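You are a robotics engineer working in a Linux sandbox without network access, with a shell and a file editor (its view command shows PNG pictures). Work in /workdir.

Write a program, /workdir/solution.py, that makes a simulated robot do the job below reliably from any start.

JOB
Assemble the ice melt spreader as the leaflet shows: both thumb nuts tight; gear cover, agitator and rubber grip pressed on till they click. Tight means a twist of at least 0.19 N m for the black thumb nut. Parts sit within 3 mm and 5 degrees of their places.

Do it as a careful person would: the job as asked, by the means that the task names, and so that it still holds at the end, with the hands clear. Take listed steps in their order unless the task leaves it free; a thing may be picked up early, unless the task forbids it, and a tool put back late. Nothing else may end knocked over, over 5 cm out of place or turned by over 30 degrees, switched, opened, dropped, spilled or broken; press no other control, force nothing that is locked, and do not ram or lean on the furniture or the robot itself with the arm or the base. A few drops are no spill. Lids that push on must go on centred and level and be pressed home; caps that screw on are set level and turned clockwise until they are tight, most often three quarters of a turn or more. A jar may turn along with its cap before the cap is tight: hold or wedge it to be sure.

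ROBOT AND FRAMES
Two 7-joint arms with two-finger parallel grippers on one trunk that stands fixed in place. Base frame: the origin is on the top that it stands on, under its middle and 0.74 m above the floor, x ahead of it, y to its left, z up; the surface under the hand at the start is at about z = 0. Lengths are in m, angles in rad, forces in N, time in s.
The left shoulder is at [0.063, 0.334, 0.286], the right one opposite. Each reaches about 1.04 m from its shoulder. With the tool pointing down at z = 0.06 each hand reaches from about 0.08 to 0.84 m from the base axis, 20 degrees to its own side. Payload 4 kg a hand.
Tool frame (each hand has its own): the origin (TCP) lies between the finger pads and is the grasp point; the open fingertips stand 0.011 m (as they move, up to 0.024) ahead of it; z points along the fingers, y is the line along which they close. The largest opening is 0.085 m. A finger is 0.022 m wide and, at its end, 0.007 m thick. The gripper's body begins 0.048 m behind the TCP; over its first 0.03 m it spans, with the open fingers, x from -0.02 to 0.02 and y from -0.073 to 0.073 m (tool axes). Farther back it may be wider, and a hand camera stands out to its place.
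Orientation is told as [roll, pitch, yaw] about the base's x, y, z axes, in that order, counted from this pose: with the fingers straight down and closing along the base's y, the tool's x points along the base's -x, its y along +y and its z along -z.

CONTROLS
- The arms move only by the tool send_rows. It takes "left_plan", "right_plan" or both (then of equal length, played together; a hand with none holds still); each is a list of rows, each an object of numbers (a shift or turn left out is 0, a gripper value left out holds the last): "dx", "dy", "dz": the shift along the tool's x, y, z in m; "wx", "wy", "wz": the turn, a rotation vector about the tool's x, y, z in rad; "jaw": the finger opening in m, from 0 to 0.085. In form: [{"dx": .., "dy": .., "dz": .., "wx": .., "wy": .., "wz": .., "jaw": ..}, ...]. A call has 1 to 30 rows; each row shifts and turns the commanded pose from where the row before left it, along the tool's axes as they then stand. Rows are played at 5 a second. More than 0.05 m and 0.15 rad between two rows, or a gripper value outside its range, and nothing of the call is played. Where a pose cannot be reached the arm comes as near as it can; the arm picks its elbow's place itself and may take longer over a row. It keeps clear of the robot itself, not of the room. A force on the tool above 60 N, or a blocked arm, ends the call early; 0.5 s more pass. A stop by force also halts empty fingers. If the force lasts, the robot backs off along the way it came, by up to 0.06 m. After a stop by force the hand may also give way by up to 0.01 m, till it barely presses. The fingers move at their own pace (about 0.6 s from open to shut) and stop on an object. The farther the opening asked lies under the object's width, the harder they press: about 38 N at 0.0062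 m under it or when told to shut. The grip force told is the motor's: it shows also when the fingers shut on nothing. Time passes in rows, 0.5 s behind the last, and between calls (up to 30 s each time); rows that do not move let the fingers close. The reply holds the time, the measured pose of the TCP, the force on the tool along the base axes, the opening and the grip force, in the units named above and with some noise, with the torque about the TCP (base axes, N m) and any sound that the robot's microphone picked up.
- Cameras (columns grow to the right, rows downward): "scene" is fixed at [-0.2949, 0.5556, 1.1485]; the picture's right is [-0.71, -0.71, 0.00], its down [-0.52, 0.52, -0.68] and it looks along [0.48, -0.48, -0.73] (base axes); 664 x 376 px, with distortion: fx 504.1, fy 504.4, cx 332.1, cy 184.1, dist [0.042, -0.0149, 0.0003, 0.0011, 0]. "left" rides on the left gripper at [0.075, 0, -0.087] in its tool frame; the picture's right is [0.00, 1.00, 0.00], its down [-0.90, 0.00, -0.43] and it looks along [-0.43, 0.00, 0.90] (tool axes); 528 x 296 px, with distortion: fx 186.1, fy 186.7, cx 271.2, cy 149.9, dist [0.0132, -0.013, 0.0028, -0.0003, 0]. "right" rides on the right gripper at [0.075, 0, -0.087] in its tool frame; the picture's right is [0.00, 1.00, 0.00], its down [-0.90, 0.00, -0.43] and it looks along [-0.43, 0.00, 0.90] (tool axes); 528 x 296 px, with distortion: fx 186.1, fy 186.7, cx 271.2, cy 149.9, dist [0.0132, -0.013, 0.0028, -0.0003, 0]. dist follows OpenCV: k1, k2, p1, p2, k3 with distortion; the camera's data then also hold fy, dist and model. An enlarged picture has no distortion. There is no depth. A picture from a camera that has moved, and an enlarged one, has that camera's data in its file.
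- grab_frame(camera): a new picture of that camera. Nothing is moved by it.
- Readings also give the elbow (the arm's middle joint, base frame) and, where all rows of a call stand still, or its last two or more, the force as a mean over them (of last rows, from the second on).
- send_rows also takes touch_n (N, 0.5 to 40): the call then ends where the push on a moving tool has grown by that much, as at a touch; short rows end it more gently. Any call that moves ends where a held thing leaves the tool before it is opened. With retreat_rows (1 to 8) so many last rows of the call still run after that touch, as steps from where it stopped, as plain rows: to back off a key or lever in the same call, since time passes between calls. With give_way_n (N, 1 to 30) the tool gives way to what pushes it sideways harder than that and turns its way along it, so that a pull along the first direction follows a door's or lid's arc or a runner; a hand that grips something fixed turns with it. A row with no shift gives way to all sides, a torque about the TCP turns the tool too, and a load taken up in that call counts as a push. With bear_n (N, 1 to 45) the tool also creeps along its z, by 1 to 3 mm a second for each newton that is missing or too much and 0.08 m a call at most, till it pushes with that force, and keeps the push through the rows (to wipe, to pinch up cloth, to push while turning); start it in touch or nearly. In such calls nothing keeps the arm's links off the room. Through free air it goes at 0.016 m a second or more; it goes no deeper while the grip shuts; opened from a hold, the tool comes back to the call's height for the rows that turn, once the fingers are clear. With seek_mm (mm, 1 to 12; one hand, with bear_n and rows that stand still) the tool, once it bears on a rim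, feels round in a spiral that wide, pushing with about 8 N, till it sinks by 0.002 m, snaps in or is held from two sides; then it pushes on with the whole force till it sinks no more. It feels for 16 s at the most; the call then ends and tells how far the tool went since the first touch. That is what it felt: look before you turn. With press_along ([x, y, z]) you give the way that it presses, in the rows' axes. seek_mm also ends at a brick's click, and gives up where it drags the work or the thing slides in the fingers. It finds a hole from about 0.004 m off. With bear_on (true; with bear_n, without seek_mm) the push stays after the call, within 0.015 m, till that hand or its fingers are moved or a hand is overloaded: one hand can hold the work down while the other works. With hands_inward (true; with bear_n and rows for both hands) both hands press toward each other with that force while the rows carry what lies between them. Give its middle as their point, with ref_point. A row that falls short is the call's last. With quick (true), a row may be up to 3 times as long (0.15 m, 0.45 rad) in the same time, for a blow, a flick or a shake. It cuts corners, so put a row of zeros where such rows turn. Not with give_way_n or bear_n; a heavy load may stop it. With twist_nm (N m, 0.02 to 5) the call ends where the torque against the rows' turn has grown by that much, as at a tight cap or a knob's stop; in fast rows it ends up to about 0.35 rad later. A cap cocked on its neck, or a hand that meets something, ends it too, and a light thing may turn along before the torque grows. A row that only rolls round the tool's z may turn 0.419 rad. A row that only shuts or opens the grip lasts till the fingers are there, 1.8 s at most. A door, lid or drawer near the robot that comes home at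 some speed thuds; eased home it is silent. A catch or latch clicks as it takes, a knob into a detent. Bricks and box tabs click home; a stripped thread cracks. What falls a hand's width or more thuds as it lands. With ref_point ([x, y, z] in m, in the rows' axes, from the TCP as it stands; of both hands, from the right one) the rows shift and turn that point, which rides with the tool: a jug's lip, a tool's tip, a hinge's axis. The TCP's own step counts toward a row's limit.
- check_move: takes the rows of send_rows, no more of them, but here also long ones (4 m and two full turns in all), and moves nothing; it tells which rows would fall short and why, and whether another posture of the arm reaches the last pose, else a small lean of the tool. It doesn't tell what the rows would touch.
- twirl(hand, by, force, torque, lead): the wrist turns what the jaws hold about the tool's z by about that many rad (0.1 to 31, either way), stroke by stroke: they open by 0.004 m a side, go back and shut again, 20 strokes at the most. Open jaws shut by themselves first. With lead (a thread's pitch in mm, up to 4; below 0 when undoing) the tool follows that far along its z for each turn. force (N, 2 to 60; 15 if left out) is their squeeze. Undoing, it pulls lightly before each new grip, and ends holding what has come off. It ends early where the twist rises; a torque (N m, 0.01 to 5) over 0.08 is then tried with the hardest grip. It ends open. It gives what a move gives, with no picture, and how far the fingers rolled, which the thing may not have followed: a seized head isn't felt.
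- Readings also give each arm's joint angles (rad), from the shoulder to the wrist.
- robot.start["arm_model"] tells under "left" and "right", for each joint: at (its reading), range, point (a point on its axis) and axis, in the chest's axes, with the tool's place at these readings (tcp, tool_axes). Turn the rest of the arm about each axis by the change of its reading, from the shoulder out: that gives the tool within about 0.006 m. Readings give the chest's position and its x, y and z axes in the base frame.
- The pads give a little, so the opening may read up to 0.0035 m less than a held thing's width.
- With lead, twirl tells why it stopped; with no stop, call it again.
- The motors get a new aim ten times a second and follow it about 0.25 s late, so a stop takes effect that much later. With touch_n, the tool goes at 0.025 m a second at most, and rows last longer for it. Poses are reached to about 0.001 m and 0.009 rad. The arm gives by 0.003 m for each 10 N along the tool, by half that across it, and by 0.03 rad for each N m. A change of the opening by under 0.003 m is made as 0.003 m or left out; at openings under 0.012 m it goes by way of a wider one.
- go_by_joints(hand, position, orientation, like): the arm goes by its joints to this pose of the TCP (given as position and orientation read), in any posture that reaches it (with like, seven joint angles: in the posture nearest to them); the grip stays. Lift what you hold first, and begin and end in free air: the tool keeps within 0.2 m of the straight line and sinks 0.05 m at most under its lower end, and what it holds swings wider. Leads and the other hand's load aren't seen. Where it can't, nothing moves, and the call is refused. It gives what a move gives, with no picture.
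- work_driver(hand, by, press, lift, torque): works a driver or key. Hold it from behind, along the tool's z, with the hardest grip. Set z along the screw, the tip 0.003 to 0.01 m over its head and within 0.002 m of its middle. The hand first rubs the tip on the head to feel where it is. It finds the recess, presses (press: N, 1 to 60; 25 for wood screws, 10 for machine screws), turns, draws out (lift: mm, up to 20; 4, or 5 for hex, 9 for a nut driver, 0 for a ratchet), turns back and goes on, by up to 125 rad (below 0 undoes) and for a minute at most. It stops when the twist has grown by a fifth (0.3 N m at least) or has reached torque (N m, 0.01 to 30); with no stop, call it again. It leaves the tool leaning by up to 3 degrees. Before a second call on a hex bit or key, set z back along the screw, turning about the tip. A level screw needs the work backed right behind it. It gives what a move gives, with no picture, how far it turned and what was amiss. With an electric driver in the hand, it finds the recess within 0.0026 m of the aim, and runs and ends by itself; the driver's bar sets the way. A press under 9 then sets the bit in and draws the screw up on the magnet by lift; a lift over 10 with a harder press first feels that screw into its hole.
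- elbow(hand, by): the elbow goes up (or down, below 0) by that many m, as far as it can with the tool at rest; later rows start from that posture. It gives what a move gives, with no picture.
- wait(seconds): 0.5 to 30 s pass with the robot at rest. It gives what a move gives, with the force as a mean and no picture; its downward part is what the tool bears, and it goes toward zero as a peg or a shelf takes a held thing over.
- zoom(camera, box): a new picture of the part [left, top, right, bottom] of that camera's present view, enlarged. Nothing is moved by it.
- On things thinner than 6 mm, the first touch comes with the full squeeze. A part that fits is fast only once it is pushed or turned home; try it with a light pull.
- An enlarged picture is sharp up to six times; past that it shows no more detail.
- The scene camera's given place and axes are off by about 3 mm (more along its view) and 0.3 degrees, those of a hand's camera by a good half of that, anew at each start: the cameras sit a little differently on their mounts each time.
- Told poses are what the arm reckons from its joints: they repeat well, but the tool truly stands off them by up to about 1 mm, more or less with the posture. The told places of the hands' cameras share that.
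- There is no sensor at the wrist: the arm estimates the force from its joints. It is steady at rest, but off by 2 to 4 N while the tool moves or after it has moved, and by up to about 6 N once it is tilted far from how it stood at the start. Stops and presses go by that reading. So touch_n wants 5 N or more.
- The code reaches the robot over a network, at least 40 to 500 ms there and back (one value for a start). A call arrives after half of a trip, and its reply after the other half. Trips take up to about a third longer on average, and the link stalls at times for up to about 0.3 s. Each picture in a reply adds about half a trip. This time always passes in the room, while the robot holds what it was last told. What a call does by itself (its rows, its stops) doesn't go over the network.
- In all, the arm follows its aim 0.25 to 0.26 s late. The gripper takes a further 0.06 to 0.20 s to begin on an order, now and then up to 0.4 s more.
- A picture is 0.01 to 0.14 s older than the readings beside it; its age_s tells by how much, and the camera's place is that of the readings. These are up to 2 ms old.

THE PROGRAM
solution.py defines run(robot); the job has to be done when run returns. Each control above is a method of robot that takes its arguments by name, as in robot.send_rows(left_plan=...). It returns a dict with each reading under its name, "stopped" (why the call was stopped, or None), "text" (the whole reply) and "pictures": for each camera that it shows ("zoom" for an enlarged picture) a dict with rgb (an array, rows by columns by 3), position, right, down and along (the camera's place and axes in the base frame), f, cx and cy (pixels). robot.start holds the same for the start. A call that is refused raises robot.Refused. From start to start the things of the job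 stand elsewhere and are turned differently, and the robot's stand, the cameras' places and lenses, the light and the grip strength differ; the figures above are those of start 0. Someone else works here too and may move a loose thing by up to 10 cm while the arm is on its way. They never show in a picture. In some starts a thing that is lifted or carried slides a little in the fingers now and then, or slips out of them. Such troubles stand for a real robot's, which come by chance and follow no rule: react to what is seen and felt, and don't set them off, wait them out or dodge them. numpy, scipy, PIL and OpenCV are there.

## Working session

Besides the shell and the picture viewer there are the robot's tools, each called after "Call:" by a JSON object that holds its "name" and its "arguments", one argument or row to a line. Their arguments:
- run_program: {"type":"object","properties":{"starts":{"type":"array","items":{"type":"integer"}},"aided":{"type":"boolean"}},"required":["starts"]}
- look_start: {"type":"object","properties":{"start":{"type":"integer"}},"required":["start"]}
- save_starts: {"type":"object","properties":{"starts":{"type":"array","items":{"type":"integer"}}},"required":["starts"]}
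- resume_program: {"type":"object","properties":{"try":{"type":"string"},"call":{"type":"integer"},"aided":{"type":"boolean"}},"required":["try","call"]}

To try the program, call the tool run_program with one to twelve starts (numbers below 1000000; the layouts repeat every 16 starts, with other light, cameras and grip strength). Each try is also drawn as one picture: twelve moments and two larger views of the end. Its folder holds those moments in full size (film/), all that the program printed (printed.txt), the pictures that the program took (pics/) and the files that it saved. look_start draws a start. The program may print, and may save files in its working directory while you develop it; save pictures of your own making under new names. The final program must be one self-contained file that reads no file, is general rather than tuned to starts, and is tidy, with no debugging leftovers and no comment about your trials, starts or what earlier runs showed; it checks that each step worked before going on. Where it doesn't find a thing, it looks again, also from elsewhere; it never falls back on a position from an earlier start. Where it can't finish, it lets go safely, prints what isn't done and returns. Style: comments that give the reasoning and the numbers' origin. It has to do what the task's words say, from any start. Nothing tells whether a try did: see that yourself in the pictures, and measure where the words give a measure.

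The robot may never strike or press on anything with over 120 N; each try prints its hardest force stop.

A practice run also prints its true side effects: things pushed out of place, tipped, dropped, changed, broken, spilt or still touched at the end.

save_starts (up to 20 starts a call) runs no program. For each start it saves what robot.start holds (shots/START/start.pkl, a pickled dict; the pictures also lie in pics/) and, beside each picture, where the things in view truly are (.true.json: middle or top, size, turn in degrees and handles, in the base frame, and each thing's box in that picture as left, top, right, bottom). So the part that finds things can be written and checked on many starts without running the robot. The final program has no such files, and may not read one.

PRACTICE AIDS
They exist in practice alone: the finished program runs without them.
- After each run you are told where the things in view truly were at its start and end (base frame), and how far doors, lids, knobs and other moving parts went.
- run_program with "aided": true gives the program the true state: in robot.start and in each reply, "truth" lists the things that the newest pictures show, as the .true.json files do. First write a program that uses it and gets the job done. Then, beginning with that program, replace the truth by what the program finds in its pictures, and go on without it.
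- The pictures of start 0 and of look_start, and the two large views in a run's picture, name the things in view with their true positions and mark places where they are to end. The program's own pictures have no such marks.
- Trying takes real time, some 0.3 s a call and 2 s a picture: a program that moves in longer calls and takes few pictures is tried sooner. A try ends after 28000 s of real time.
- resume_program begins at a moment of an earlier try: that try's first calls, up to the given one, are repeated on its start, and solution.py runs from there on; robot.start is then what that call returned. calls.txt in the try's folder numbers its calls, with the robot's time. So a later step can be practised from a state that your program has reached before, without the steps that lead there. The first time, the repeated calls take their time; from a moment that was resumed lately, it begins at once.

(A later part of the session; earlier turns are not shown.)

```bash
cd /workdir && cat src/e_motion.py src/f_table.py
```

```text
# ---------------------------------------------------------------- moving

class Trouble(Exception):
    """A step did not go as it should; it is tried again from what is then seen."""


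class Thing:
    """Something in the room, with its pose once that is known."""

    def __init__(self, name, shape, margin=2 * MM):
        self.name, self.shape, self.margin = name, shape, margin
        self.pose = None
        self.set_shape(shape)

    def set_shape(self, shape):
        self.shape, self.outline = shape, shape.outline()
        self.middle = (self.outline.min(0) + self.outline.max(0)) / 2
        self.radius = np.linalg.norm(self.outline - self.middle, axis=1).max() + 5 * MM

    def centre(self, T=None):
        return apply(self.pose if T is None else T, self.middle)


class Room:
    """All that the hands must keep off."""

    def __init__(self):
        self.things = []
        self.wall = None        # a pose on the table's far edge whose x axis points into the wall

    def clearance(self, balls, skip=()):
        """The least free space around these balls, less each obstacle's margin; 0.05 m at most."""
        centres, radii = balls[:, :3], balls[:, 3]
        # Only the fingertips have any business near the table.
        least = min(0.05, np.min(centres[:, 2] - radii - 0.2 * (radii - 4 * MM)))
        if self.wall is not None:
            # A shelf juts out from the wall to 0.11 m before the table's edge, from 0.55 m up.
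            ahead = -apply(inv(self.wall), centres)[:, 0]
            shelf = np.hypot(np.maximum(ahead - 0.115, 0), np.maximum(0.54 - centres[:, 2], 0))
            least = min(least, np.min(np.minimum(ahead + 0.01, shelf) - radii))
        for thing in self.things:
            if thing.pose is None or thing in skip:
                continue
            near = np.linalg.norm(centres - thing.centre(), axis=1) - radii - thing.radius - thing.margin < least
            if near.any():
                gaps = thing.shape.distance(apply(inv(thing.pose), centres[near])) - radii[near]
                least = min(least, gaps.min() - thing.margin)
        return least


def gap(a, b):
    """The least distance between two sets of balls."""
    return float(np.min(cdist(a[:, :3], b[:, :3]) - a[:, 3:] - b[:, 3]))


class Hand:
    """One arm with its gripper and camera."""

    def __init__(self, robot, name, room):
        self.robot, self.name, self.room, self.other = robot, name, room, None
        start = robot.start
        chest = pose(np.array(start['chest axes'], float).T, start['chest position'])
        self.arm = Kinematics(start['arm_model'][name], chest)
        column = Thing(name + ' column', Shape().tube(47, 0, 335), 6 * MM)
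        column.pose = shift(*self.arm.shoulder[:2])
        self.column = column
        room.things.append(column)
        self.lens = View(start['pictures'][name])
        self.held, self.hold = None, None   # the part in the fingers, and its pose in the tool frame
        self.note(start)
        self.aim, self.jaw, self.settled = self.tool, WIDE, True
        self.mount = inv(self.tool) @ self.lens.pose        # the camera's pose in the tool frame

    # -- readings

    def note(self, reply):
        self.reply = reply
        angles = Rotation.from_euler('xyz', reply[self.name + '_orientation'])
        self.tool = pose(angles.as_matrix(), reply[self.name + '_position']) @ DOWN
        self.q = np.array(reply[self.name + '_joint angles'], float)
        self.width = reply[self.name + '_width']
        self.force = np.array(reply[self.name + '_ft_force'], float)

    def call(self, control, **arguments):
        try:
            reply = getattr(self.robot, control)(**arguments)
        except self.robot.Refused as refusal:
            raise Trouble(f'the {self.name} arm refused {control}: {refusal}') from None
        self.note(reply)
        self.other.note(reply)
        self.settled = False
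        trace(self, control, arguments, reply)  # DEV
        return reply

    def settle(self):
        """The arm creeps on by some 0.5 mm after a call has returned."""
        if not self.settled:
            self.call('wait', seconds=0.5)
        self.settled = True

    # -- looking

    def screens(self, tool, jaw, load=None):
        """What hides the room from the hand's camera: the fingers and a load (shape, pose in the tool)."""
        return [(finger_screen(jaw), tool)] + ([(load[0], tool @ load[1])] if load else [])

    def load(self):
        return (self.held.shape, self.hold) if self.held else None

    def camera(self, tool, jaw, load=None):
        """The camera as it would be with the tool there."""
        return Camera(tool @ self.mount, self.lens.f, self.lens.centre, self.lens.size,
                      self.screens(tool, jaw, load))

    def look(self, points=None, border=0.0, at_load=False):
        """A new picture: the whole view, or enlarged to hold these points with a border around."""
        self.settle()
        if points is None:
            picture = self.robot.grab_frame(camera=self.name)['pictures'][self.name]
        else:
            box = zoom_box(self.camera(self.tool, self.width), points, border)
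            picture = self.robot.zoom(camera=self.name, box=box)['pictures']['zoom']
        # The camera's told place stands about 1 mm off the tool's, so it is reckoned from the tool.
        screens = self.screens(self.tool, self.width, None if at_load else self.load())
        view = View(picture, self.tool @ self.mount, screens)
        keep(view, picture)  # DEV
        return view

    # -- checking moves beforehand

    def balls(self, q, jaw):
        """The tool's pose and the balls of the arm; the first three lie at its own column."""
        tool, links = self.arm.link_balls(q)
        hand = hand_balls(round(jaw, 3))
        return tool, np.vstack([links, np.c_[apply(tool, hand[:, :3]), hand[:, 3]]])

    def clearance(self, q, jaw, skip=(), load=None, avoid=None):
        """The least free space around the arm, and around a load (thing, pose in the tool), in posture q."""
        tool, balls = self.balls(q, jaw)
        skip = [*skip, self.held]
        least = min(self.room.clearance(balls[9:], skip), self.room.clearance(balls[:9], skip + [self.column]),
                    gap(balls[16:], balls[:7]))
        if load:
            points = apply(tool @ load[1], load[0].outline)
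            points = np.c_[points, np.full(len(points), 4 * MM)]
            least = min(least, self.room.clearance(points, skip + [load[0]]), gap(points, balls[:9]))
            balls = np.vstack([balls, points])
        if avoid is not None:
            least = min(least, gap(balls, avoid) - 0.02)
        return least

    def line_clearance(self, poses, jaw, skip=()):
        """The least free space along straight moves through poses; negative if the arm can't follow."""
        least, last = 1.0, None
        for A, B in zip(poses, poses[1:]):
            count = 2 + int(norm(B[:3, 3] - A[:3, 3]) / 0.025)
            for share in np.linspace(0, 1, count)[(0 if last is None else 1):]:
                # The margin leaves room for the elbow, which wanders a little in straight moves.
                q = self.arm.solve(between(A, B, share), 0.15)
                if q is None or (last is not None and np.abs(q - last).max() > 1.0):
                    return -1.0
                least, last = min(least, self.clearance(q, jaw, skip)), q
                if least < 0:
                    return least
        return least

    # -- moves

    def move(self, goal, step=0.03, jaw=None, still=0, **options):
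        """Goes straight to goal, in rows of at most step, and stands still for some rows more."""
        start = self.aim
        count = max(1, int(np.ceil(max(norm(goal[:3, 3] - start[:3, 3]) / step, norm(rotvec(inv(start) @ goal)) / 0.1))))
        poses = [between(start, goal, i / count) for i in range(count + 1)]
        rows = [dict(zip(('dx', 'dy', 'dz', 'wx', 'wy', 'wz'), np.r_[D[:3, 3], rotvec(D)].tolist()))
                for D in (inv(A) @ B for A, B in zip(poses, poses[1:]))] + [{'dz': 0.0}] * still
        if jaw is not None:
            rows[0]['jaw'] = self.jaw = float(jaw)
        for first in range(0, len(rows), 30):
            reply = self.call('send_rows', **{self.name + '_plan': rows[first:first + 30]}, **options)
            if reply['stopped']:
                break
        # Rows count from the commanded pose; a stop or a press sets that to where the tool is.
        self.aim = self.tool if reply['stopped'] or 'bear_n' in options else goal
        self.settled = still >= 3 and not reply['stopped']
        return reply

    def reach(self, goal, step=0.03, point=(0, 0, 0), within=1.5 * MM, **options):
        """Goes straight to goal through free air, and corrects until this point of the tool is there."""
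        for attempt in range(4):
            if self.move(goal, step, still=3, **options)['stopped']:
                raise Trouble(f'the {self.name} hand met something: {self.reply["stopped"]}')
            miss = apply(self.tool, point) - apply(goal, point)
            twist = rotvec(self.tool @ inv(goal))
            if norm(miss) > 12 * MM or norm(twist) > 0.1:
                self.aim = self.tool
                raise Trouble(f'the {self.name} arm fell short')
            if norm(miss[:2]) < within and abs(miss[2]) < 1.5 * MM and norm(twist) < 0.012:
                break
            # The arm lands on a grid of about 1 mm and 0.01 rad, so a full correction overshoots.
            if attempt < 3:
                self.aim = pose(turn(*twist * (norm(twist) > 0.009))[:3, :3] @ goal[:3, :3], goal[:3, 3] + 0.7 * miss)

    def jaws(self, opening):
        self.jaw = float(np.clip(opening, 0, WIDE))
        return self.call('send_rows', **{self.name + '_plan': [{'jaw': self.jaw}, {'dz': 0.0}, {'dz': 0.0}]})

    def follow(self, path):
        """Goes by the joints through these postures."""
        for end in path:
            start = self.q
            # Short legs leave the robot no choice of its own about the way between.
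            count = 1 + int(np.abs((end - start) * (1, 1, 1, 0.8, 0.6, 0.6, 0.25)).max() / 0.9)
            for q in np.linspace(start, end, count + 1)[1:]:
                self.aim = self.arm.forward(q)[0]
                angles = Rotation.from_matrix((self.aim @ DOWN)[:3, :3]).as_euler('xyz')
                reply = self.call('go_by_joints', hand=self.name, position=self.aim[:3, 3].tolist(),
                                  orientation=angles.tolist(), like=q.tolist())
                if reply['stopped'] or norm(self.tool[:3, 3] - self.aim[:3, 3]) > 0.01:
                    self.aim = self.tool
                    raise Trouble(f'the {self.name} arm was stopped on its way: {reply["stopped"]}')

    def rests(self):
        """Postures with the hand high: from leaning right back to hanging 0.4 m out, all round."""
        bends = ((-0.85, 1.7, 1.6), (-0.35, 2.1, 1.39), (-0.05, 1.95, 1.24), (0.3, 1.55, 1.29))
        return [np.array([azimuth, rise, 0, bend, 0, flex, 0]) * self.arm.signs
                for azimuth in np.arange(-105, 106, 15) * DEG for rise, bend, flex in bends]

    def route(self, goal, other):
        """The shortest chain of postures to goal through free air, with the other arm in posture other."""
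        avoid = self.other.balls(other, self.other.width)[1]

        @functools.lru_cache(None)
        def room(q):
            return self.clearance(np.array(q), self.width, load=self.held and (self.held, self.hold), avoid=avoid)

        ends = [(self.arm.forward(q)[0], room(tuple(q))) for q in (self.q, goal)]

        def roomy(q):
            """2 cm of free air; less only close to an end of the way that has less itself."""
            tool = self.arm.forward(q)[0][:3, 3]
            return room(tuple(q)) >= min([0.02] + [left - 2 * MM + 0.15 * norm(tool - T[:3, 3]) for T, left in ends])

        def free(a, b):
            count = 2 + int(np.abs((b - a) * (0.8, 0.8, 0.5, 0.6, 0.3, 0.3, 0.12)).max() / 0.02)
            return all(roomy(a + (b - a) * i / count) for i in sorted(range(1, count), key=lambda i: -(i & -i)))

        if norm(goal - self.q) < 0.02 or free(self.q, goal):
            return [goal]
        above = [self.arm.solve(shift(z=z) @ T) for T, _ in ends for z in (0.05, 0.11, 0.2)]
        nodes = np.array([self.q, goal] + [q for q in above + self.rests() if q is not None and roomy(q)])
        lengths = 0.3 + np.linalg.norm((nodes[:, None] - nodes) * (1, 1, 1, 1, 0.5, 0.5, 0.15), axis=2)
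        lengths[0, 1], good = np.inf, set()
        # Legs are checked only once the shortest chain uses them.
        for _ in range(500):
            before = dijkstra(lengths, indices=0, return_predecessors=True)[1]
            if before[1] < 0:
                break
            chain = [1]
            while chain[0] != 0:
                chain.insert(0, before[chain[0]])
            for leg in zip(chain, chain[1:]):
                if leg not in good and not free(*nodes[list(leg)]):
                    lengths[leg] = lengths[leg[::-1]] = np.inf
                    break
                good.add(leg)
            else:
                return list(nodes[chain[1:]])
        return None

    def retreats(self, postures):
        """Where this arm may wait while the other one takes these postures, the best place first."""
        wanted = np.vstack([self.other.balls(q, WIDE)[1][::2] for q in postures])

        def room(q):
            """The shoulder cannot get out of the way, so the free space counts only farther out."""
            balls = self.balls(q, self.width)[1]
            return min(gap(balls[3:], wanted), 0.06 + 3 * gap(balls[1:3], wanted))

        # Each arm keeps to its own side, where it is seldom in the way.
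        spots = [(min(room(q), 0.16) - 0.1 * abs(q[1] + 0.85) - 0.03 * abs(q[0]), q) for q in self.rests()
                 if room(q) > 0.06 and self.clearance(q, self.width) > 0.03]
        return [self.q] * (room(self.q) > 0.09) + [q for _, q in sorted(spots, key=lambda spot: -spot[0])[:5]]

    def travel(self, T, later=()):
        """Goes to the pose T through free air; the other arm makes way for it and for later poses."""
        wanted = [self.arm.solve(pose) for pose in (T, *later)]
        if wanted[0] is None:
            raise Trouble(f'the {self.name} arm cannot reach its goal')
        for drawn_in in (False, True):
            for spot in self.other.retreats([q for q in wanted if q is not None]):
                mine = self.route(wanted[0], spot)
                theirs = [] if spot is self.other.q or mine is None else self.other.route(spot, self.q)
                if mine is not None and theirs is not None:
                    self.other.follow(theirs)
                    return self.follow(mine)
            # The arms may block each other; then this one draws in first.
            paths = (self.route(spot, self.other.q) for spot in self.retreats([self.other.q]) if spot is not self.q)
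            self.follow([] if drawn_in else next(filter(None, paths), []))
        stuck(self, wanted)  # DEV
        raise Trouble(f'the {self.name} arm finds no free way')


def zoom_box(camera, points, border):
    """The part of the camera's view that holds these points; beyond six times it gains no detail."""
    pixels = camera.project(np.atleast_2d(points))
    low, high = np.clip(pixels.min(0), 0, camera.size), np.clip(pixels.max(0), 0, camera.size)
    span = high - low + 2 * border / camera.pixel(np.mean(np.atleast_2d(points), axis=0))
    half = camera.size / 2 * np.clip((span / camera.size).max(), 1 / 6, 0.98)
    middle = np.clip((low + high) / 2, half, camera.size - half)
    return np.r_[middle - half, middle + half].tolist()


# ---------------------------------------------------------------- how each part is taken

PAD = 11 * MM       # half the width of a finger


class Part(Thing):
    """A part that stands on the table and is taken from above by a round hub.

    seat is its pose in the body's frame; it looks the same again after a turn by period (0: after
    any turn). width is the hub's, tips the fingertips' height on the part, and guide the height
    above its seat at which it first meets its shaft or post (all in millimetres)."""

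    # How far a fit may move it from the guess: it stands level, on a table known to a millimetre.
    freedom = (3 * MM, 3 * MM, 0.7 * MM, 0.004, 0.004, 0.1)
    stands = True
    tilts = (0, 15, -15, 30, -30, 45, -45)

    def __init__(self, name, shape, seat, period, width, tips, guide, clicks=False):
        super().__init__(name, shape)
        self.seat, self.period, self.clicks = seat, period * DEG, clicks
        self.width, self.tips, self.guide = width * MM, tips * MM, guide * MM
        self.opening = min(self.width + 18 * MM, WIDE)
        self.fitted = None      # its pose in the body's frame once it is in

    def pinch(self, tilt):
        """The tool's pose on a vertical hub at the origin. A tilted pad grips with its low corner."""
        T = turn(y=tilt) @ DOWN
        tip, side = fingertip(self.width), -np.sign(T[2, 0])
        contact, corner = apply(T, [(side * PAD * abs(np.sin(tilt)), 0, tip - 5 * MM), (side * PAD, 0, tip)])
        return shift(-contact[0], 0, self.tips - corner[2]) @ T

    def grasps(self):
        """Poses of the tool in the part's frame, each with a cost."""
        return [(turn(z=yaw) @ self.pinch(tilt * DEG), abs(tilt) / 15)
                for tilt in self.tilts for yaw in np.arange(24) * 15 * DEG]

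    def seats(self):
        """The poses in the body's frame that all count as its seat."""
        return [self.seat @ turn(z=a) for a in np.arange(0, 2 * np.pi - 1e-6, self.period or 15 * DEG)]

    def fits_with(self, grasp):
        """Whether it can be put in with this grasp, not just carried."""
        return True

    def lying(self, T):
        """Its pose when it rests on the bare table, at the place and heading of T."""
        return upright(*T[:2, 3], heading(T))

    def fit_frame(self, T):
        return shift(*self.centre(T))


class Nut(Part):
    def fits_with(self, grasp):
        """The wrist can turn it only if the fingers stand along its axis."""
        return lean(grasp @ DOWN) < 0.01


class Hopper(Part):
    """It is wider than the jaws open, so they pinch the wall of its rim."""

    def grasps(self):
        return [(turn(z=yaw) @ shift(y=side * 60.5 * MM) @ self.pinch(tilt * DEG), abs(tilt) / 15)
                for tilt in self.tilts[:5] for side in (-1, 1) for yaw in np.arange(24) * 15 * DEG]


class Crank(Part):
    """It is taken by the flat sides of its arm: anywhere else the hand would meet the body's posts."""

    freedom = (3 * MM, 3 * MM, 1.5 * MM, 0.05, 0.05, 0.1)
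    stands = False

    def lying(self, T):
        """On the table it rests on its gear and its knob, and its axle rises by 21 degrees."""
        return upright(*T[:2, 3], np.arctan2(T[1, 2], T[0, 2]), 18.5 * MM) @ turn(y=69 * DEG)

    def grasps(self):
        # With side 1 the camera looks down on the gear. The pad's corner stays 3 mm off the fork.
        found = [(crosswise(tilt, side, self.width, 14, 58.5, -1), abs(tilt - 20) / 15 + 1.5 * (side < 0))
                 for tilt in (0, 10, 20, 30, 40) for side in (1, -1)]
        # Just to move it, the round sleeve on its axle allows the hand to lean any way.
        return found + [(turn(z=roll * DEG) @ crosswise(tilt, side, self.width, 10, 37),
                         1 + abs(tilt - 20) / 20 + abs(roll) / 20)
                        for tilt in (-25, -10, 5, 20, 35, 50) for side in (1, -1) for roll in (0, -18, 18, -35, 35)]

    def fits_with(self, grasp):
        return grasp[2, 3] > 52 * MM


class Grip(Part):
    """It lies on its side (its x axis down) and has to stand, so the tool leans halfway at both ends."""

    freedom = (3 * MM, 3 * MM, 0.7 * MM, 0.01, 0.01, 0.1)
    stands = False

    def lying(self, T):
        return upright(*T[:2, 3], np.arctan2(T[1, 2], T[0, 2]), 14.5 * MM) @ turn(y=90 * DEG)

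    def grasps(self):
        return [(turn(z=roll * DEG) @ crosswise(tilt, side, self.width, 5.5 if roll else 11.5, along),
                 abs(tilt - 45) / 20 + (60 - along) / 30 + abs(roll) / 15 + 0.5 * (side < 0))
                for tilt in (45, 35, 55, 25, 10, -10, -30) for along in (60, 45, 28) for side in (1, -1)
                for roll in (0, -15, 15)]

    def fits_with(self, grasp):
        return grasp[2, 2] < -0.4 and grasp[2, 3] > 40 * MM


def crosswise(tilt, side, width, depth, along, corner=0):
    """The tool's pose across a part that lies with its x axis down. The fingers lean by tilt degrees
    toward the part's -z end and reach depth mm below its axis; their ends lie at z = along mm, or with
    corner = -1 the corner nearer that end does."""
    T = turn(y=(90 + tilt) * DEG) @ turn(z=np.pi * (side < 0))
    ends = apply(T, [(side * PAD, 0, fingertip(width)), (-side * PAD, 0, fingertip(width))])
    at = ends[0] if corner else (ends[:, 0].max(), 0, ends[ends[:, 0].argmax(), 2] if abs(tilt) > 20 else ends[:, 2].mean())
    return shift(*(np.array([depth, 0, along]) * MM - at)) @ T


def part_list():
    """The parts in the leaflet's order."""

    def at(z, xy=(0, 0)):
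        return shift(xy[0] * MM, xy[1] * MM, z * MM)

    return [
        Part('gear spindle', spindle_shape(), at(25.5), 0, 8, 92, 9.5),
        Crank('gear crank', crank_shape(), at(50, (15.25, 0)) @ turn(y=90 * DEG), 360, 14.5, 0, 8),
        Part('gear cover', cover_shape(), at(50), 360, 22, 28.3, 68.5, clicks=True),
        Part('spinner disc', spinner_shape(), at(86), 90, 20, 12.5, 56.5),
        Part('hopper deck', deck_shape(), at(110), 180, 57, 6.5, 32),
        *[Nut('black thumb nut', nut_shape(), at(114, stud), 0, 25, 3, 8) for stud in STUDS],
        Part('flow disc', flow_disc_shape(), at(114) @ turn(z=0), 180, 16.6, 8, 28),
        Part('agitator', agitator_shape(), at(133), 180, 16.8, 9, 9, clicks=True),
        Grip('rubber grip', grip_shape(), at(25, GRIP_POST), 0, 28, 0, 87, clicks=True),
        Hopper('hopper', hopper_shape(), at(114), 0, 3, 65, 13),
        Part('lump sieve', sieve_shape(), at(172), 30, 15.6, 8, 22),
    ]
```

```bash
cd /workdir && cat src/g_steps.py dev/hooks.py dev/tail2.py dev/build.sh dev/ed.py
```

```text
# ---------------------------------------------------------------- taking a part and putting it in

HOVER = 0.09        # the hand's height over a grasp when it takes its first close look
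FIRST = operator.itemgetter(0)
SURE = 0.5          # share of its edges that a shape must show to count as seen


def raised(T, height):
    return shift(z=height) @ T


def spun(T, angle, centre):
    """T, turned about the vertical through centre."""
    return nudge(T, (0, 0, 0, 0, 0, angle), shift(*centre))


def locate(views, shape, T, freedom, frame, radius, spins=(0.0,), others=()):
    """The best fit within radius of T, as (share of edges seen, pose). frame gives a pose's pivot."""
    step = max(radius / 8, 1.5 * MM)
    guesses = [spun(T, angle, frame(T)[:3, 3]) for angle in spins]
    best = (0.0, T)
    for guess in [T] + sweep(views, shape, guesses, grid(radius, step), step, others, keep=2):
        fit = refine(views, shape, guess, freedom, frame(guess), others, max(step, 2 * MM))
        share, count = support(views, shape, fit, others)
        best = max(best, (share * count / (count + 5), fit), key=lambda entry: entry[0])
    return best


def strain(hand, q):
    """A cost for postures near the ends of the joints' ranges, or with the arm stretched or folded."""
    free = np.minimum(q - hand.arm.limits[:, 0], hand.arm.limits[:, 1] - q)
    return float(6 * np.sum(np.maximum(0.6 - free, 0) ** 2) + 0.5 * (abs(q[3]) - 1.7) ** 2)


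class Bench:
    """The two hands and the spreader's parts."""

    def __init__(self, robot):
        self.robot, self.room = robot, Room()
        self.hands = [Hand(robot, name, self.room) for name in ('left', 'right')]
        self.hands[0].other, self.hands[1].other = self.hands[::-1]
        self.body, self.parts = Thing('spreader body', body_shape()), part_list()
        self.holder, self.rest = Thing('spindle holder', holder_shape()), Thing('crank rest', rest_shape())
        self.leaflet = Thing('spreader leaflet', leaflet_shape(), 12 * MM)
        trunk = Thing('trunk', trunk_shape(), 10 * MM)
        trunk.pose = np.eye(4)
        self.passages = {}
        self.room.things += [self.body, *self.parts, self.holder, self.rest, self.leaflet, trunk]

    # -- the assembly

    def mounted(self):
        return [part for part in self.parts if part.fitted is not None]

    def assembly(self, without=None):
        return Group([(self.body.shape, np.eye(4))] + [(p.shape, p.fitted) for p in self.mounted() if p is not without])

    def set_body(self, T):
        self.body.pose = T
        for part in self.mounted():
            part.pose = T @ part.fitted

    def around(self, thing, radius=0.2):
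        """The things that may hide this one."""
        return [(other.shape, other.pose) for other in self.room.things
                if other is not thing and other.pose is not None and norm(other.centre() - thing.centre()) < radius]

    def fit_body(self, views, radius=5 * MM, extra=()):
        """Finds the assembly anew in close views. The table's height is free, as each posture errs."""
        share, T = locate(views, self.assembly(), self.body.pose, (3 * MM, 3 * MM, 1 * MM, 0.003, 0.003, 0.03),
                          lambda T: T @ shift(z=0.06), radius, np.array([0, -1, 1]) * radius / 0.1, extra)
        note('body', share, T, self.body.pose, views, self.assembly(), extra)  # DEV
        if share < SURE * 0.8:
            raise Trouble('the spreader body is not where it was')
        self.set_body(T)

    def look_at_body(self, hand, point):
        """A picture of the whole assembly, and a closer one of the place around point."""
        outline = apply(self.body.pose, self.assembly().outline())
        return [hand.look(outline, 5 * MM), hand.look(point, 30 * MM)]

    def fit_spindle(self, views):
        """The spindle stands loose in its bushing, so its lean is measured for itself."""
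        spindle = self.parts[0]
        others = [(self.assembly(spindle), self.body.pose)]
        pivot = self.body.pose @ shift(z=30 * MM)
        fits = []
        for x, y in grid(0.05, 0.025)[:, :2] if len(self.mounted()) < 3 else [(0, 0)]:
            guess = nudge(self.body.pose @ spindle.seat, (0, 0, 0, x, y, 0), pivot)
            T = refine(views, spindle.shape, guess, (0.2 * MM, 0.2 * MM, 0.3 * MM, 0.02, 0.02, 0), pivot, others)
            fits.append((support(views, spindle.shape, T, others)[0], T))
        share, T = max(fits, key=lambda fit: fit[0])
        note('spindle', share, T, self.body.pose @ spindle.seat, views, spindle.shape, others, (0, 0, 0.117))  # DEV
        if share > SURE:
            spindle.pose, spindle.fitted = T, inv(self.body.pose) @ T

    # -- planning

    def over_seat(self, part, seat):
        """How far above its seat a part hangs clear of all that stands under it."""
        own, below = apply(seat, part.outline), self.assembly().outline()
        near = cdist(below[:, :2], own[:, :2]).min(1) < 20 * MM
        return max(below[near, 2].max() - own[:, 2].min(), part.guide) + 12 * MM

    def passage(self, hand, T, height, jaw, part):
        """A cost for going down to the tool pose T from this height above it; infinite without room."""
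        key = (hand.name, part.name, round(height, 3), (np.round(T, 4) + 0.0).tobytes())
        if key not in self.passages:
            q = hand.arm.solve(T, 0.2)
            room = -1 if q is None else hand.line_clearance([raised(T, height), T], jaw, [part])
            self.passages[key] = np.inf if room < 0 else strain(hand, q) + max(0.0, 1 - room / 0.008)
        return self.passages[key]

    def take_cost(self, hand, part, T, grasp):
        return self.passage(hand, T @ grasp, HOVER, part.opening, part)

    def best_seat(self, hand, part, grasp):
        """Of the part's equal seats, the one that the hand reaches best with this grasp, and its cost."""
        height = self.over_seat(part, part.seat) + 5 * MM
        return min(((self.passage(hand, self.body.pose @ seat @ grasp, height, part.width + 8 * MM, part), seat)
                    for seat in part.seats()), key=FIRST)

    def plan(self, part, T, limit=np.inf):
        """The cost, the hand and the grasp with which the part goes best from the pose T to its seat."""
        best = (limit, None, None)
        for (grasp, cost), hand in itertools.product(sorted(part.grasps(), key=lambda entry: entry[1]), self.hands):
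            if cost < best[0] and part.fits_with(grasp):
                cost += 0.5 * self.take_cost(hand, part, T, grasp)
                if cost < best[0]:
                    best = min(best, (cost + self.best_seat(hand, part, grasp)[0], hand, grasp), key=FIRST)
        return best

    def free_spots(self, part):
        """Empty places on the table between the things on it, first those that both hands reach well."""
        known = [thing for thing in self.room.things if thing.pose is not None]
        table = cv2.convexHull(np.float32([thing.centre()[:2] for thing in known]))
        spots = []
        for x, y, _ in grid(0.36, 0.04) + (0.4, 0, 0):
            others = [thing for thing in known if thing is not part]
            room = min(thing.shape.distance(apply(inv(thing.pose), [(x, y, 0.01), (x, y, 0.1)])).min() for thing in others)
            if room > part.radius + 0.012 and cv2.pointPolygonTest(table, (x, y), False) > 0:
                spots.append((np.hypot(x - 0.4, y) - 3 * min(room - part.radius, 0.05), np.array([x, y, 0])))
        return [spot for _, spot in sorted(spots, key=FIRST)]

    def detour(self, part, limit):
        """A hand, a grasp and a place to put the part down, from where it goes in at a cost below limit."""
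        takes = [(cost + self.take_cost(hand, part, part.pose, grasp), hand, grasp)
                 for grasp, cost in part.grasps() for hand in self.hands]
        takes = sorted([take for take in takes if take[0] < np.inf], key=FIRST)[:6]
        lying = part.lying(part.pose)
        for spot in self.free_spots(part)[:25] if takes else []:
            options = []
            for angle in np.arange(12) * 30 * DEG:
                T = shift(*spot) @ turn(z=angle) @ shift(*-part.centre(lying) * (1, 1, 0)) @ lying
                cost, hand, grasp = min(((c + self.take_cost(h, part, T, g), h, g) for c, h, g in takes), key=FIRST)
                if cost < np.inf:
                    options.append((cost, hand, grasp, T))
            for _, hand, grasp, T in sorted(options, key=FIRST)[:12 if part.period or not part.stands else 1]:
                if self.plan(part, T, limit)[1]:
                    return hand, grasp, T
        return None

    # -- taking

    def fit_part(self, part, views, radius):
        spins = np.array([0, -1, 1]) * radius / 0.08 if part.period or isinstance(part, Grip) else (0.0,)
        others = self.around(part)
        share, T = locate(views, part.shape, part.pose, part.freedom, part.fit_frame, radius, spins, others)
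        note(part.name, share, T, part.pose, views, part.shape, others)  # DEV
        if share < SURE:
            raise Trouble(f'the {part.name} is not where it was')
        part.pose = T

    def take(self, hand, part, grasp):
        hand.travel(raised(part.pose @ grasp, HOVER), [part.pose @ grasp])
        views = []
        for height, radius in ((HOVER, 14 * MM), (0.035, 4 * MM), (0.0, 2 * MM)):
            if height == HOVER:
                hand.jaws(part.opening)
            elif height > 0:
                hand.reach(raised(part.pose @ grasp, height))
            else:
                hand.reach(part.pose @ grasp, step=4 * MM, within=0.8 * MM, touch_n=8)
            views = views[-1:] + [hand.look(apply(part.pose, part.outline), radius + 4 * MM)]
            self.fit_part(part, views, radius)
        hand.jaws(max(part.width - 8 * MM, 0))
        say(f'width {hand.width / MM:.1f} of {part.width / MM:.1f}')  # DEV
        hold = inv(hand.tool) @ part.pose
        # The fingers bring what they grip to their middle.
        hand.held, hand.hold = part, shift(y=-(hold @ grasp)[1, 3]) @ hold
        hand.move(raised(hand.aim, 0.02), step=5 * MM)
        hand.move(raised(hand.aim, HOVER - 0.02))
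        part.pose = None
        self.fit_hold(hand)

    def fit_hold(self, hand):
        """Measures how the part sits in the fingers."""
        part = hand.held
        hand.settle()
        views = [hand.look(apply(hand.tool @ hand.hold, part.outline), 6 * MM, at_load=True)]
        before = hand.tool @ hand.hold
        pads = hand.tool @ shift(z=fingertip(hand.width) - 5 * MM)
        T = refine(views, part.shape, before, (0.5 * MM, 0.3 * MM, 0.5 * MM, 0.01, 0.015, 0.03), pads)
        share = support(views, part.shape, T)[0]
        note('hold', share, T, before, views, part.shape, (), axes=hand.tool)  # DEV
        hand.hold = inv(hand.tool) @ T

    # -- putting in

    def target(self, part, seat):
        """The point on the assembly that the part meets first."""
        return apply(self.body.pose, seat[:3, 3] + part.guide * UP + 24 * MM * UP * (part.name == 'gear cover'))

    def viewpoint(self, hand, part, seat):
        """A pose near the one over the seat from which the camera sees past the part in the hand."""
        over = raised(self.body.pose @ seat @ inv(hand.hold), self.over_seat(part, seat))
        spot = self.target(part, seat)
        ring = spot + grid(12 * MM, 4 * MM)
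        toward = unit((spot - hand.camera(over, hand.width).eye) * (1, 1, 0))
        across = np.cross(UP, toward)
        options = []
        for ahead, side, up in itertools.product((0, 0.02, 0.04, 0.06, 0.08), (0, -0.03, 0.03), (0.005, 0.03, 0.06)):
            T = shift(*(ahead * toward + side * across + up * UP)) @ over
            seen = hand.camera(T, hand.width, hand.load()).clear(ring).mean()
            options.append((0.3 * (1 - seen) + ahead + 1.5 * abs(side) + up, T))
        for _, T in sorted(options, key=lambda option: option[0]):
            q = hand.arm.solve(T, 0.15)
            if q is not None and hand.clearance(q, hand.width, load=(part, hand.hold)) > 4 * MM:
                return T
        raise Trouble(f'there is no room to look at the place of the {part.name}')

    def bring(self, hand, part, seat):
        """Carries the part to just above its guide, measuring both on the way. Gives its goal there."""
        hand.travel(self.viewpoint(hand, part, seat), [self.body.pose @ seat @ inv(hand.hold)])
        views = self.look_at_body(hand, self.target(part, seat))
        self.fit_body(views, 12 * MM)
        on_spindle = norm(seat[:2, 3]) < MM and 0 < len(self.mounted()) < 9
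        if on_spindle:
            self.fit_spindle(views)
        self.fit_hold(hand)
        hand.reach(raised(self.body.pose @ seat @ inv(hand.hold), self.over_seat(part, seat)))
        if self.over_seat(part, seat) > part.guide + 0.03:
            hand.reach(raised(self.body.pose @ seat @ inv(hand.hold), part.guide + 0.02 + 0.02 * on_spindle))
        views += self.look_at_body(hand, self.target(part, seat))
        self.fit_body(views, 2 * MM)
        entry = raised(self.body.pose @ seat, part.guide)
        if on_spindle:
            self.fit_spindle(views)
            entry[:2, 3] = apply(self.parts[0].pose, (0, 0, 117 * MM))[:2]
        return entry

    def height(self, hand, seat):
        """How far the part in the hand is above its seat."""
        return (hand.tool @ hand.hold)[2, 3] - (self.body.pose @ seat)[2, 3]

    def lower(self, hand, T, force=6, step=1.5 * MM):
        """Lowers the part toward the pose T till it is there or touches. Tells whether it touched."""
        return bool(hand.move(T @ inv(hand.hold), step=step, touch_n=force)['stopped'])

    def put_in(self, hand, part, seat):
        entry = self.bring(hand, part, seat)
        goal = self.body.pose @ seat
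        hand.reach(raised(entry, 4 * MM) @ inv(hand.hold), point=hand.hold[:3, 3], within=0.45 * MM)
        touched = self.lower(hand, raised(entry, -min(6 * MM, part.guide)))
        say(f'entry touched {touched} height {self.height(hand, seat) / MM:.1f}')  # DEV
        if not touched and part.guide > 0.03:
            touched = self.lower(hand, raised(goal, 18 * MM), step=3 * MM)
            say(f'slide touched {touched} height {self.height(hand, seat) / MM:.1f}')  # DEV
        if not touched:
            touched = self.lower(hand, raised(goal, -6 * MM))
            say(f'seat touched {touched} height {self.height(hand, seat) / MM:.1f}')  # DEV
        if part.clicks:
            self.lower(hand, raised(hand.tool @ hand.hold, -0.04), 32)
            say(f'pressed height {self.height(hand, seat) / MM:.1f}', hand.reply.get('heard'))  # DEV
        if 'nut' in part.name:
            hand.call('twirl', hand=hand.name, by=15, force=20, torque=0.3, lead=1.25)
            hand.aim = hand.tool
            say(f'twirled height {self.height(hand, seat) / MM:.1f}')  # DEV
        hand.jaws(part.width + 8 * MM)
        part.fitted = seat
        part.pose, hand.held = goal, None
        hand.move(raised(hand.aim, 0.01), step=5 * MM)
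        hand.move(raised(hand.aim, self.over_seat(part, seat) * 0 + 0.075), jaw=None)
        hand.jaws(WIDE)

    def check(self, hand, part):
        views = self.look_at_body(hand, part.centre())
        self.fit_body(views)
        others = [(self.assembly(part), self.body.pose)]
        T = refine(views, part.shape, part.pose, (1 * MM, 1 * MM, 2 * MM, 0.02, 0.02, 0.05), part.fit_frame(part.pose), others, 3 * MM)
        share = support(views, part.shape, T, others)[0]
        note('check', share, T, part.pose, views, part.shape, others, axes=self.body.pose)  # DEV

    def set_down(self, hand, T):
        """Puts the part in the hand down on the table at the pose T."""
        part = hand.held
        hand.travel(raised(T @ inv(hand.hold), HOVER), [T @ inv(hand.hold)])
        self.fit_hold(hand)
        hand.reach(raised(T @ inv(hand.hold), 8 * MM))
        self.lower(hand, raised(T, -6 * MM))
        part.pose, hand.held = part.lying(hand.tool @ hand.hold), None
        hand.jaws(part.opening)
        hand.move(raised(hand.aim, HOVER))

    def install(self, part):
        self.passages.clear()
        cost, hand, grasp = self.plan(part, part.pose)
        # Setting a part down and taking it anew is worth it where the hand would lean 30 degrees.
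        detour = cost > 3.5 and (self.detour(part, 2.5) or self.detour(part, min(cost - 1, 9)))
        if detour:
            hand, grasp, T = detour
            say(f'== {part.name}: detour by {hand.name}, tilt {np.degrees(lean(part.pose @ grasp @ DOWN)):.0f} cost {cost:.1f} to {f1(T[:2, 3], n=0)}')  # DEV
            self.take(hand, part, grasp)
            self.set_down(hand, T)
            self.passages.clear()
            cost, hand, grasp = self.plan(part, part.pose)
        if hand is None:
            raise Trouble(f'no hand can bring the {part.name} to its place')
        say(f'== {part.name}: {hand.name}, tilt {np.degrees(lean(part.pose @ grasp @ DOWN)):.0f} cost {cost:.1f}')  # DEV
        seat = self.best_seat(hand, part, grasp)[1]
        self.take(hand, part, grasp)
        self.put_in(hand, part, seat)
        self.check(hand, part)


def calibrate(hand):
    """Finds how the camera truly sits on the hand, from the fingers that it sees."""
    pads = pad_shape(hand.width)
    views = [hand.look(apply(hand.tool, (0, side * 0.045, -0.008)), 0.018) for side in (-1, 1)]
    for view in views:
        view.screens = []
    eye = views[0].pose
    guess = sweep(views, pads, [hand.tool], grid(7 * MM, 0.7 * MM, np.eye(3)), 0.7 * MM)[0]
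    T = refine(views, pads, guess, (2 * MM,) * 3 + (0.004,) * 3, eye, reach=1 * MM)
    hand.mount = inv(T) @ eye
    note('pads', support(views, pads, T)[0], T, hand.tool, views, pads, ())  # DEV
    return support(views, pads, T)[0] > SURE


import pickle, os, time, traceback
LOG = open('log.txt', 'w')
STATE = dict(calls=0, pics=0, truth={}, notes=0)
def say(*a):
    print(*a); print(*a, file=LOG, flush=True)
def f1(v, k=1/MM, n=1):
    return ' '.join(('%.' + str(n) + 'f') % (x * k) for x in np.ravel(v))
def trace(hand, control, arguments, reply):
    STATE['calls'] += 1; snapshot()
    if control == 'wait' and arguments['seconds'] == 0.5 and len(reply.get('heard', '')) == 0: return
    opts = {k: (np.round(v, 2).tolist() if isinstance(v, list) else v) for k, v in arguments.items() if not k.endswith('_plan') and k not in ('position', 'orientation', 'like', 'hand')}
    extra = {k: v for k, v in reply.items() if not k.startswith(('left_', 'right_', 'chest', 'left joints', 'right joints', 'stopped')) and k not in ('t', 'text', 'pictures', 'truth', 'stopped')}
    print(f"  [{STATE['calls']}] t{reply['t']:.0f} {hand.name[0]} {control} {opts or ''} p {f1(hand.tool[:3,3])} F {f1(hand.force,1,0)} Tz {reply[hand.name+'_torque'][2]:.2f} w {hand.width/MM:.1f} {str(reply['stopped'] or '').split('; the commanded')[0].replace('the force on the tool changed by as much as was asked', 'TOUCH')} {extra or ''}", file=LOG, flush=True)
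def keep(view, picture):
    STATE['pics'] += 1; STATE['calls'] += 1
    view.number = STATE['pics']
def note(label, share, T, before, views, shape, others, point=(0, 0, 0), axes=np.eye(4)):
    STATE['notes'] += 1
    d = (apply(T, point) - apply(before, point)) @ axes[:3, :3]; r = rotvec(T @ inv(before)) @ axes[:3, :3]
    print(f"n{STATE['notes']} {label} s{share:.2f} d {f1(d)} r {f1(r, 1/DEG)}", file=LOG, flush=True)
    vs = [dict(rgb=cv2.imencode('.png', v.rgb)[1], pose=v.pose, f=v.f, centre=v.centre, screens=[(pack(s), t) for s, t in v.screens]) for v in views]
    pickle.dump(dict(label=label, T=T, before=before, views=vs, shape=pack(shape), others=[(pack(s), t) for s, t in others], axes=axes), open(f"n{STATE['notes']}.pkl", 'wb'))
def pack(s):
    if isinstance(s, Group): return [(pack(m), T) for m, T, _ in s.members]
    return {k: v for k, v in s.__dict__.items() if 'tags' not in k}
def truth_pose(t):
    x, y, z = t['centre']; yaw = t['yaw'] * DEG; n = t['name']
    if n == 'spreader body': return upright(x, y, yaw) @ shift(.026)
    if n == 'gear cover': return upright(x, y, yaw) @ shift(-.0075)
    if n == 'gear spindle': return upright(x, y, yaw, .005)
    if n == 'rubber grip': return upright(x, y, yaw, .0145) @ turn(y=90 * DEG) @ shift(0, 0, -.045)
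    if n == 'gear crank': return upright(x, y, yaw, z) @ turn(y=(90 - t['tilt']) * DEG) @ shift(-.0115, 0, -.046)
    if n == 'spreader leaflet': return upright(x, y, yaw + 90 * DEG)
    return upright(x, y, yaw)
def seed(bench, truth):
    truth = list(truth)
    for thing in bench.room.things:
        for t in truth:
            if t['name'] == thing.name and thing.pose is None:
                thing.pose = truth_pose(t); truth.remove(t); break
    L = bench.leaflet.pose
    if L is not None:
        a = round(heading(L) / (np.pi / 4)) * np.pi / 4
        bench.room.wall = upright(*L[:2, 3], a) @ shift(.12)
def stuck(h, wanted):
    load = h.held and (h.held, h.hold)
    say('STUCK start %.1f goal %.1f' % tuple(h.clearance(q, h.width, load=load) / MM for q in (h.q, wanted[0])), 'spots', len(h.other.retreats([q for q in wanted if q is not None])), f1(h.q, 1, 2), '|', f1(wanted[0], 1, 2), '|', f1(h.other.q, 1, 2))
def snapshot():
    b = STATE.get('bench')
    if b is None: return
    if 'states' not in STATE:
        STATE['states'] = open('states.pkl', 'wb'); pickle.dump({k: v for k, v in b.robot.start.items()}, STATE['states'])
    s = dict(call=STATE['calls'], wall=b.room.wall, things=[(t.pose, getattr(t, 'fitted', None), t.margin) for t in b.room.things],
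             hands=[(h.mount, h.held and b.parts.index(h.held), h.hold) for h in b.hands])
    pickle.dump(s, STATE['states']); STATE['states'].flush()
class Shim:
    def __init__(self, robot, start): self._r, self.start = robot, start
    def __getattr__(self, k): return getattr(self._r, k)
def restore(robot, run, call):
    f = open(f'/workdir/runs/{run}/states.pkl', 'rb'); start = pickle.load(f); last = None
    while True:
        try: s = pickle.load(f)
        except EOFError: break
        last = s
        if s['call'] > call: break
    b = Bench(Shim(robot, start)); b.room.wall = last['wall']
    for t, (T, fitted, margin) in zip(b.room.things, last['things']):
        t.pose, t.margin = T, margin
        if isinstance(t, Part): t.fitted = fitted
    r = robot.wait(seconds=0.5)
    for h, (mount, held, hold) in zip(b.hands, last['hands']):
        h.note(r); h.mount, h.held, h.hold, h.aim, h.jaw = mount, None if held is None else b.parts[held], hold, h.tool, h.width
    STATE['calls'] = call + 1; STATE['bench'] = b
    return b
def run(robot):
    bench = STATE['bench'] = Bench(robot)
    seed(bench, robot.start['truth'])
    print([t.name for t in bench.room.things if t.pose is None], os.path.exists('/workdir/NOTES.md'))
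    for hand in bench.hands:
        calibrate(hand); say(f1(hand.mount[:3, 3]))
    try:
        for part in bench.parts:
            bench.install(part)
    except Trouble as e:
        say('TROUBLE', e)
#!/bin/bash
# build.sh tail.py : the sources plus a development tail
cd /workdir; cat src/[a-y]_*.py dev/hooks.py $1 > solution.py; python3 -m py_compile solution.py && echo built
def sub(f,a,b,n=1):
    f=f if '/' in f else [g for g in __import__('glob').glob('/workdir/src/'+f+'_*.py')][0]
    s=open(f).read(); assert s.count(a)>=1,(f,a); open(f,'w').write(s.replace(a,b) if n==0 else s.replace(a,b,n))
def between_marks(f,a,b,new):
    f=f if '/' in f else [g for g in __import__('glob').glob('/workdir/src/'+f+'_*.py')][0]
    s=open(f).read(); i=s.index(a); j=s.index(b,i) if b else len(s); open(f,'w').write(s[:i]+new+s[j:])
```

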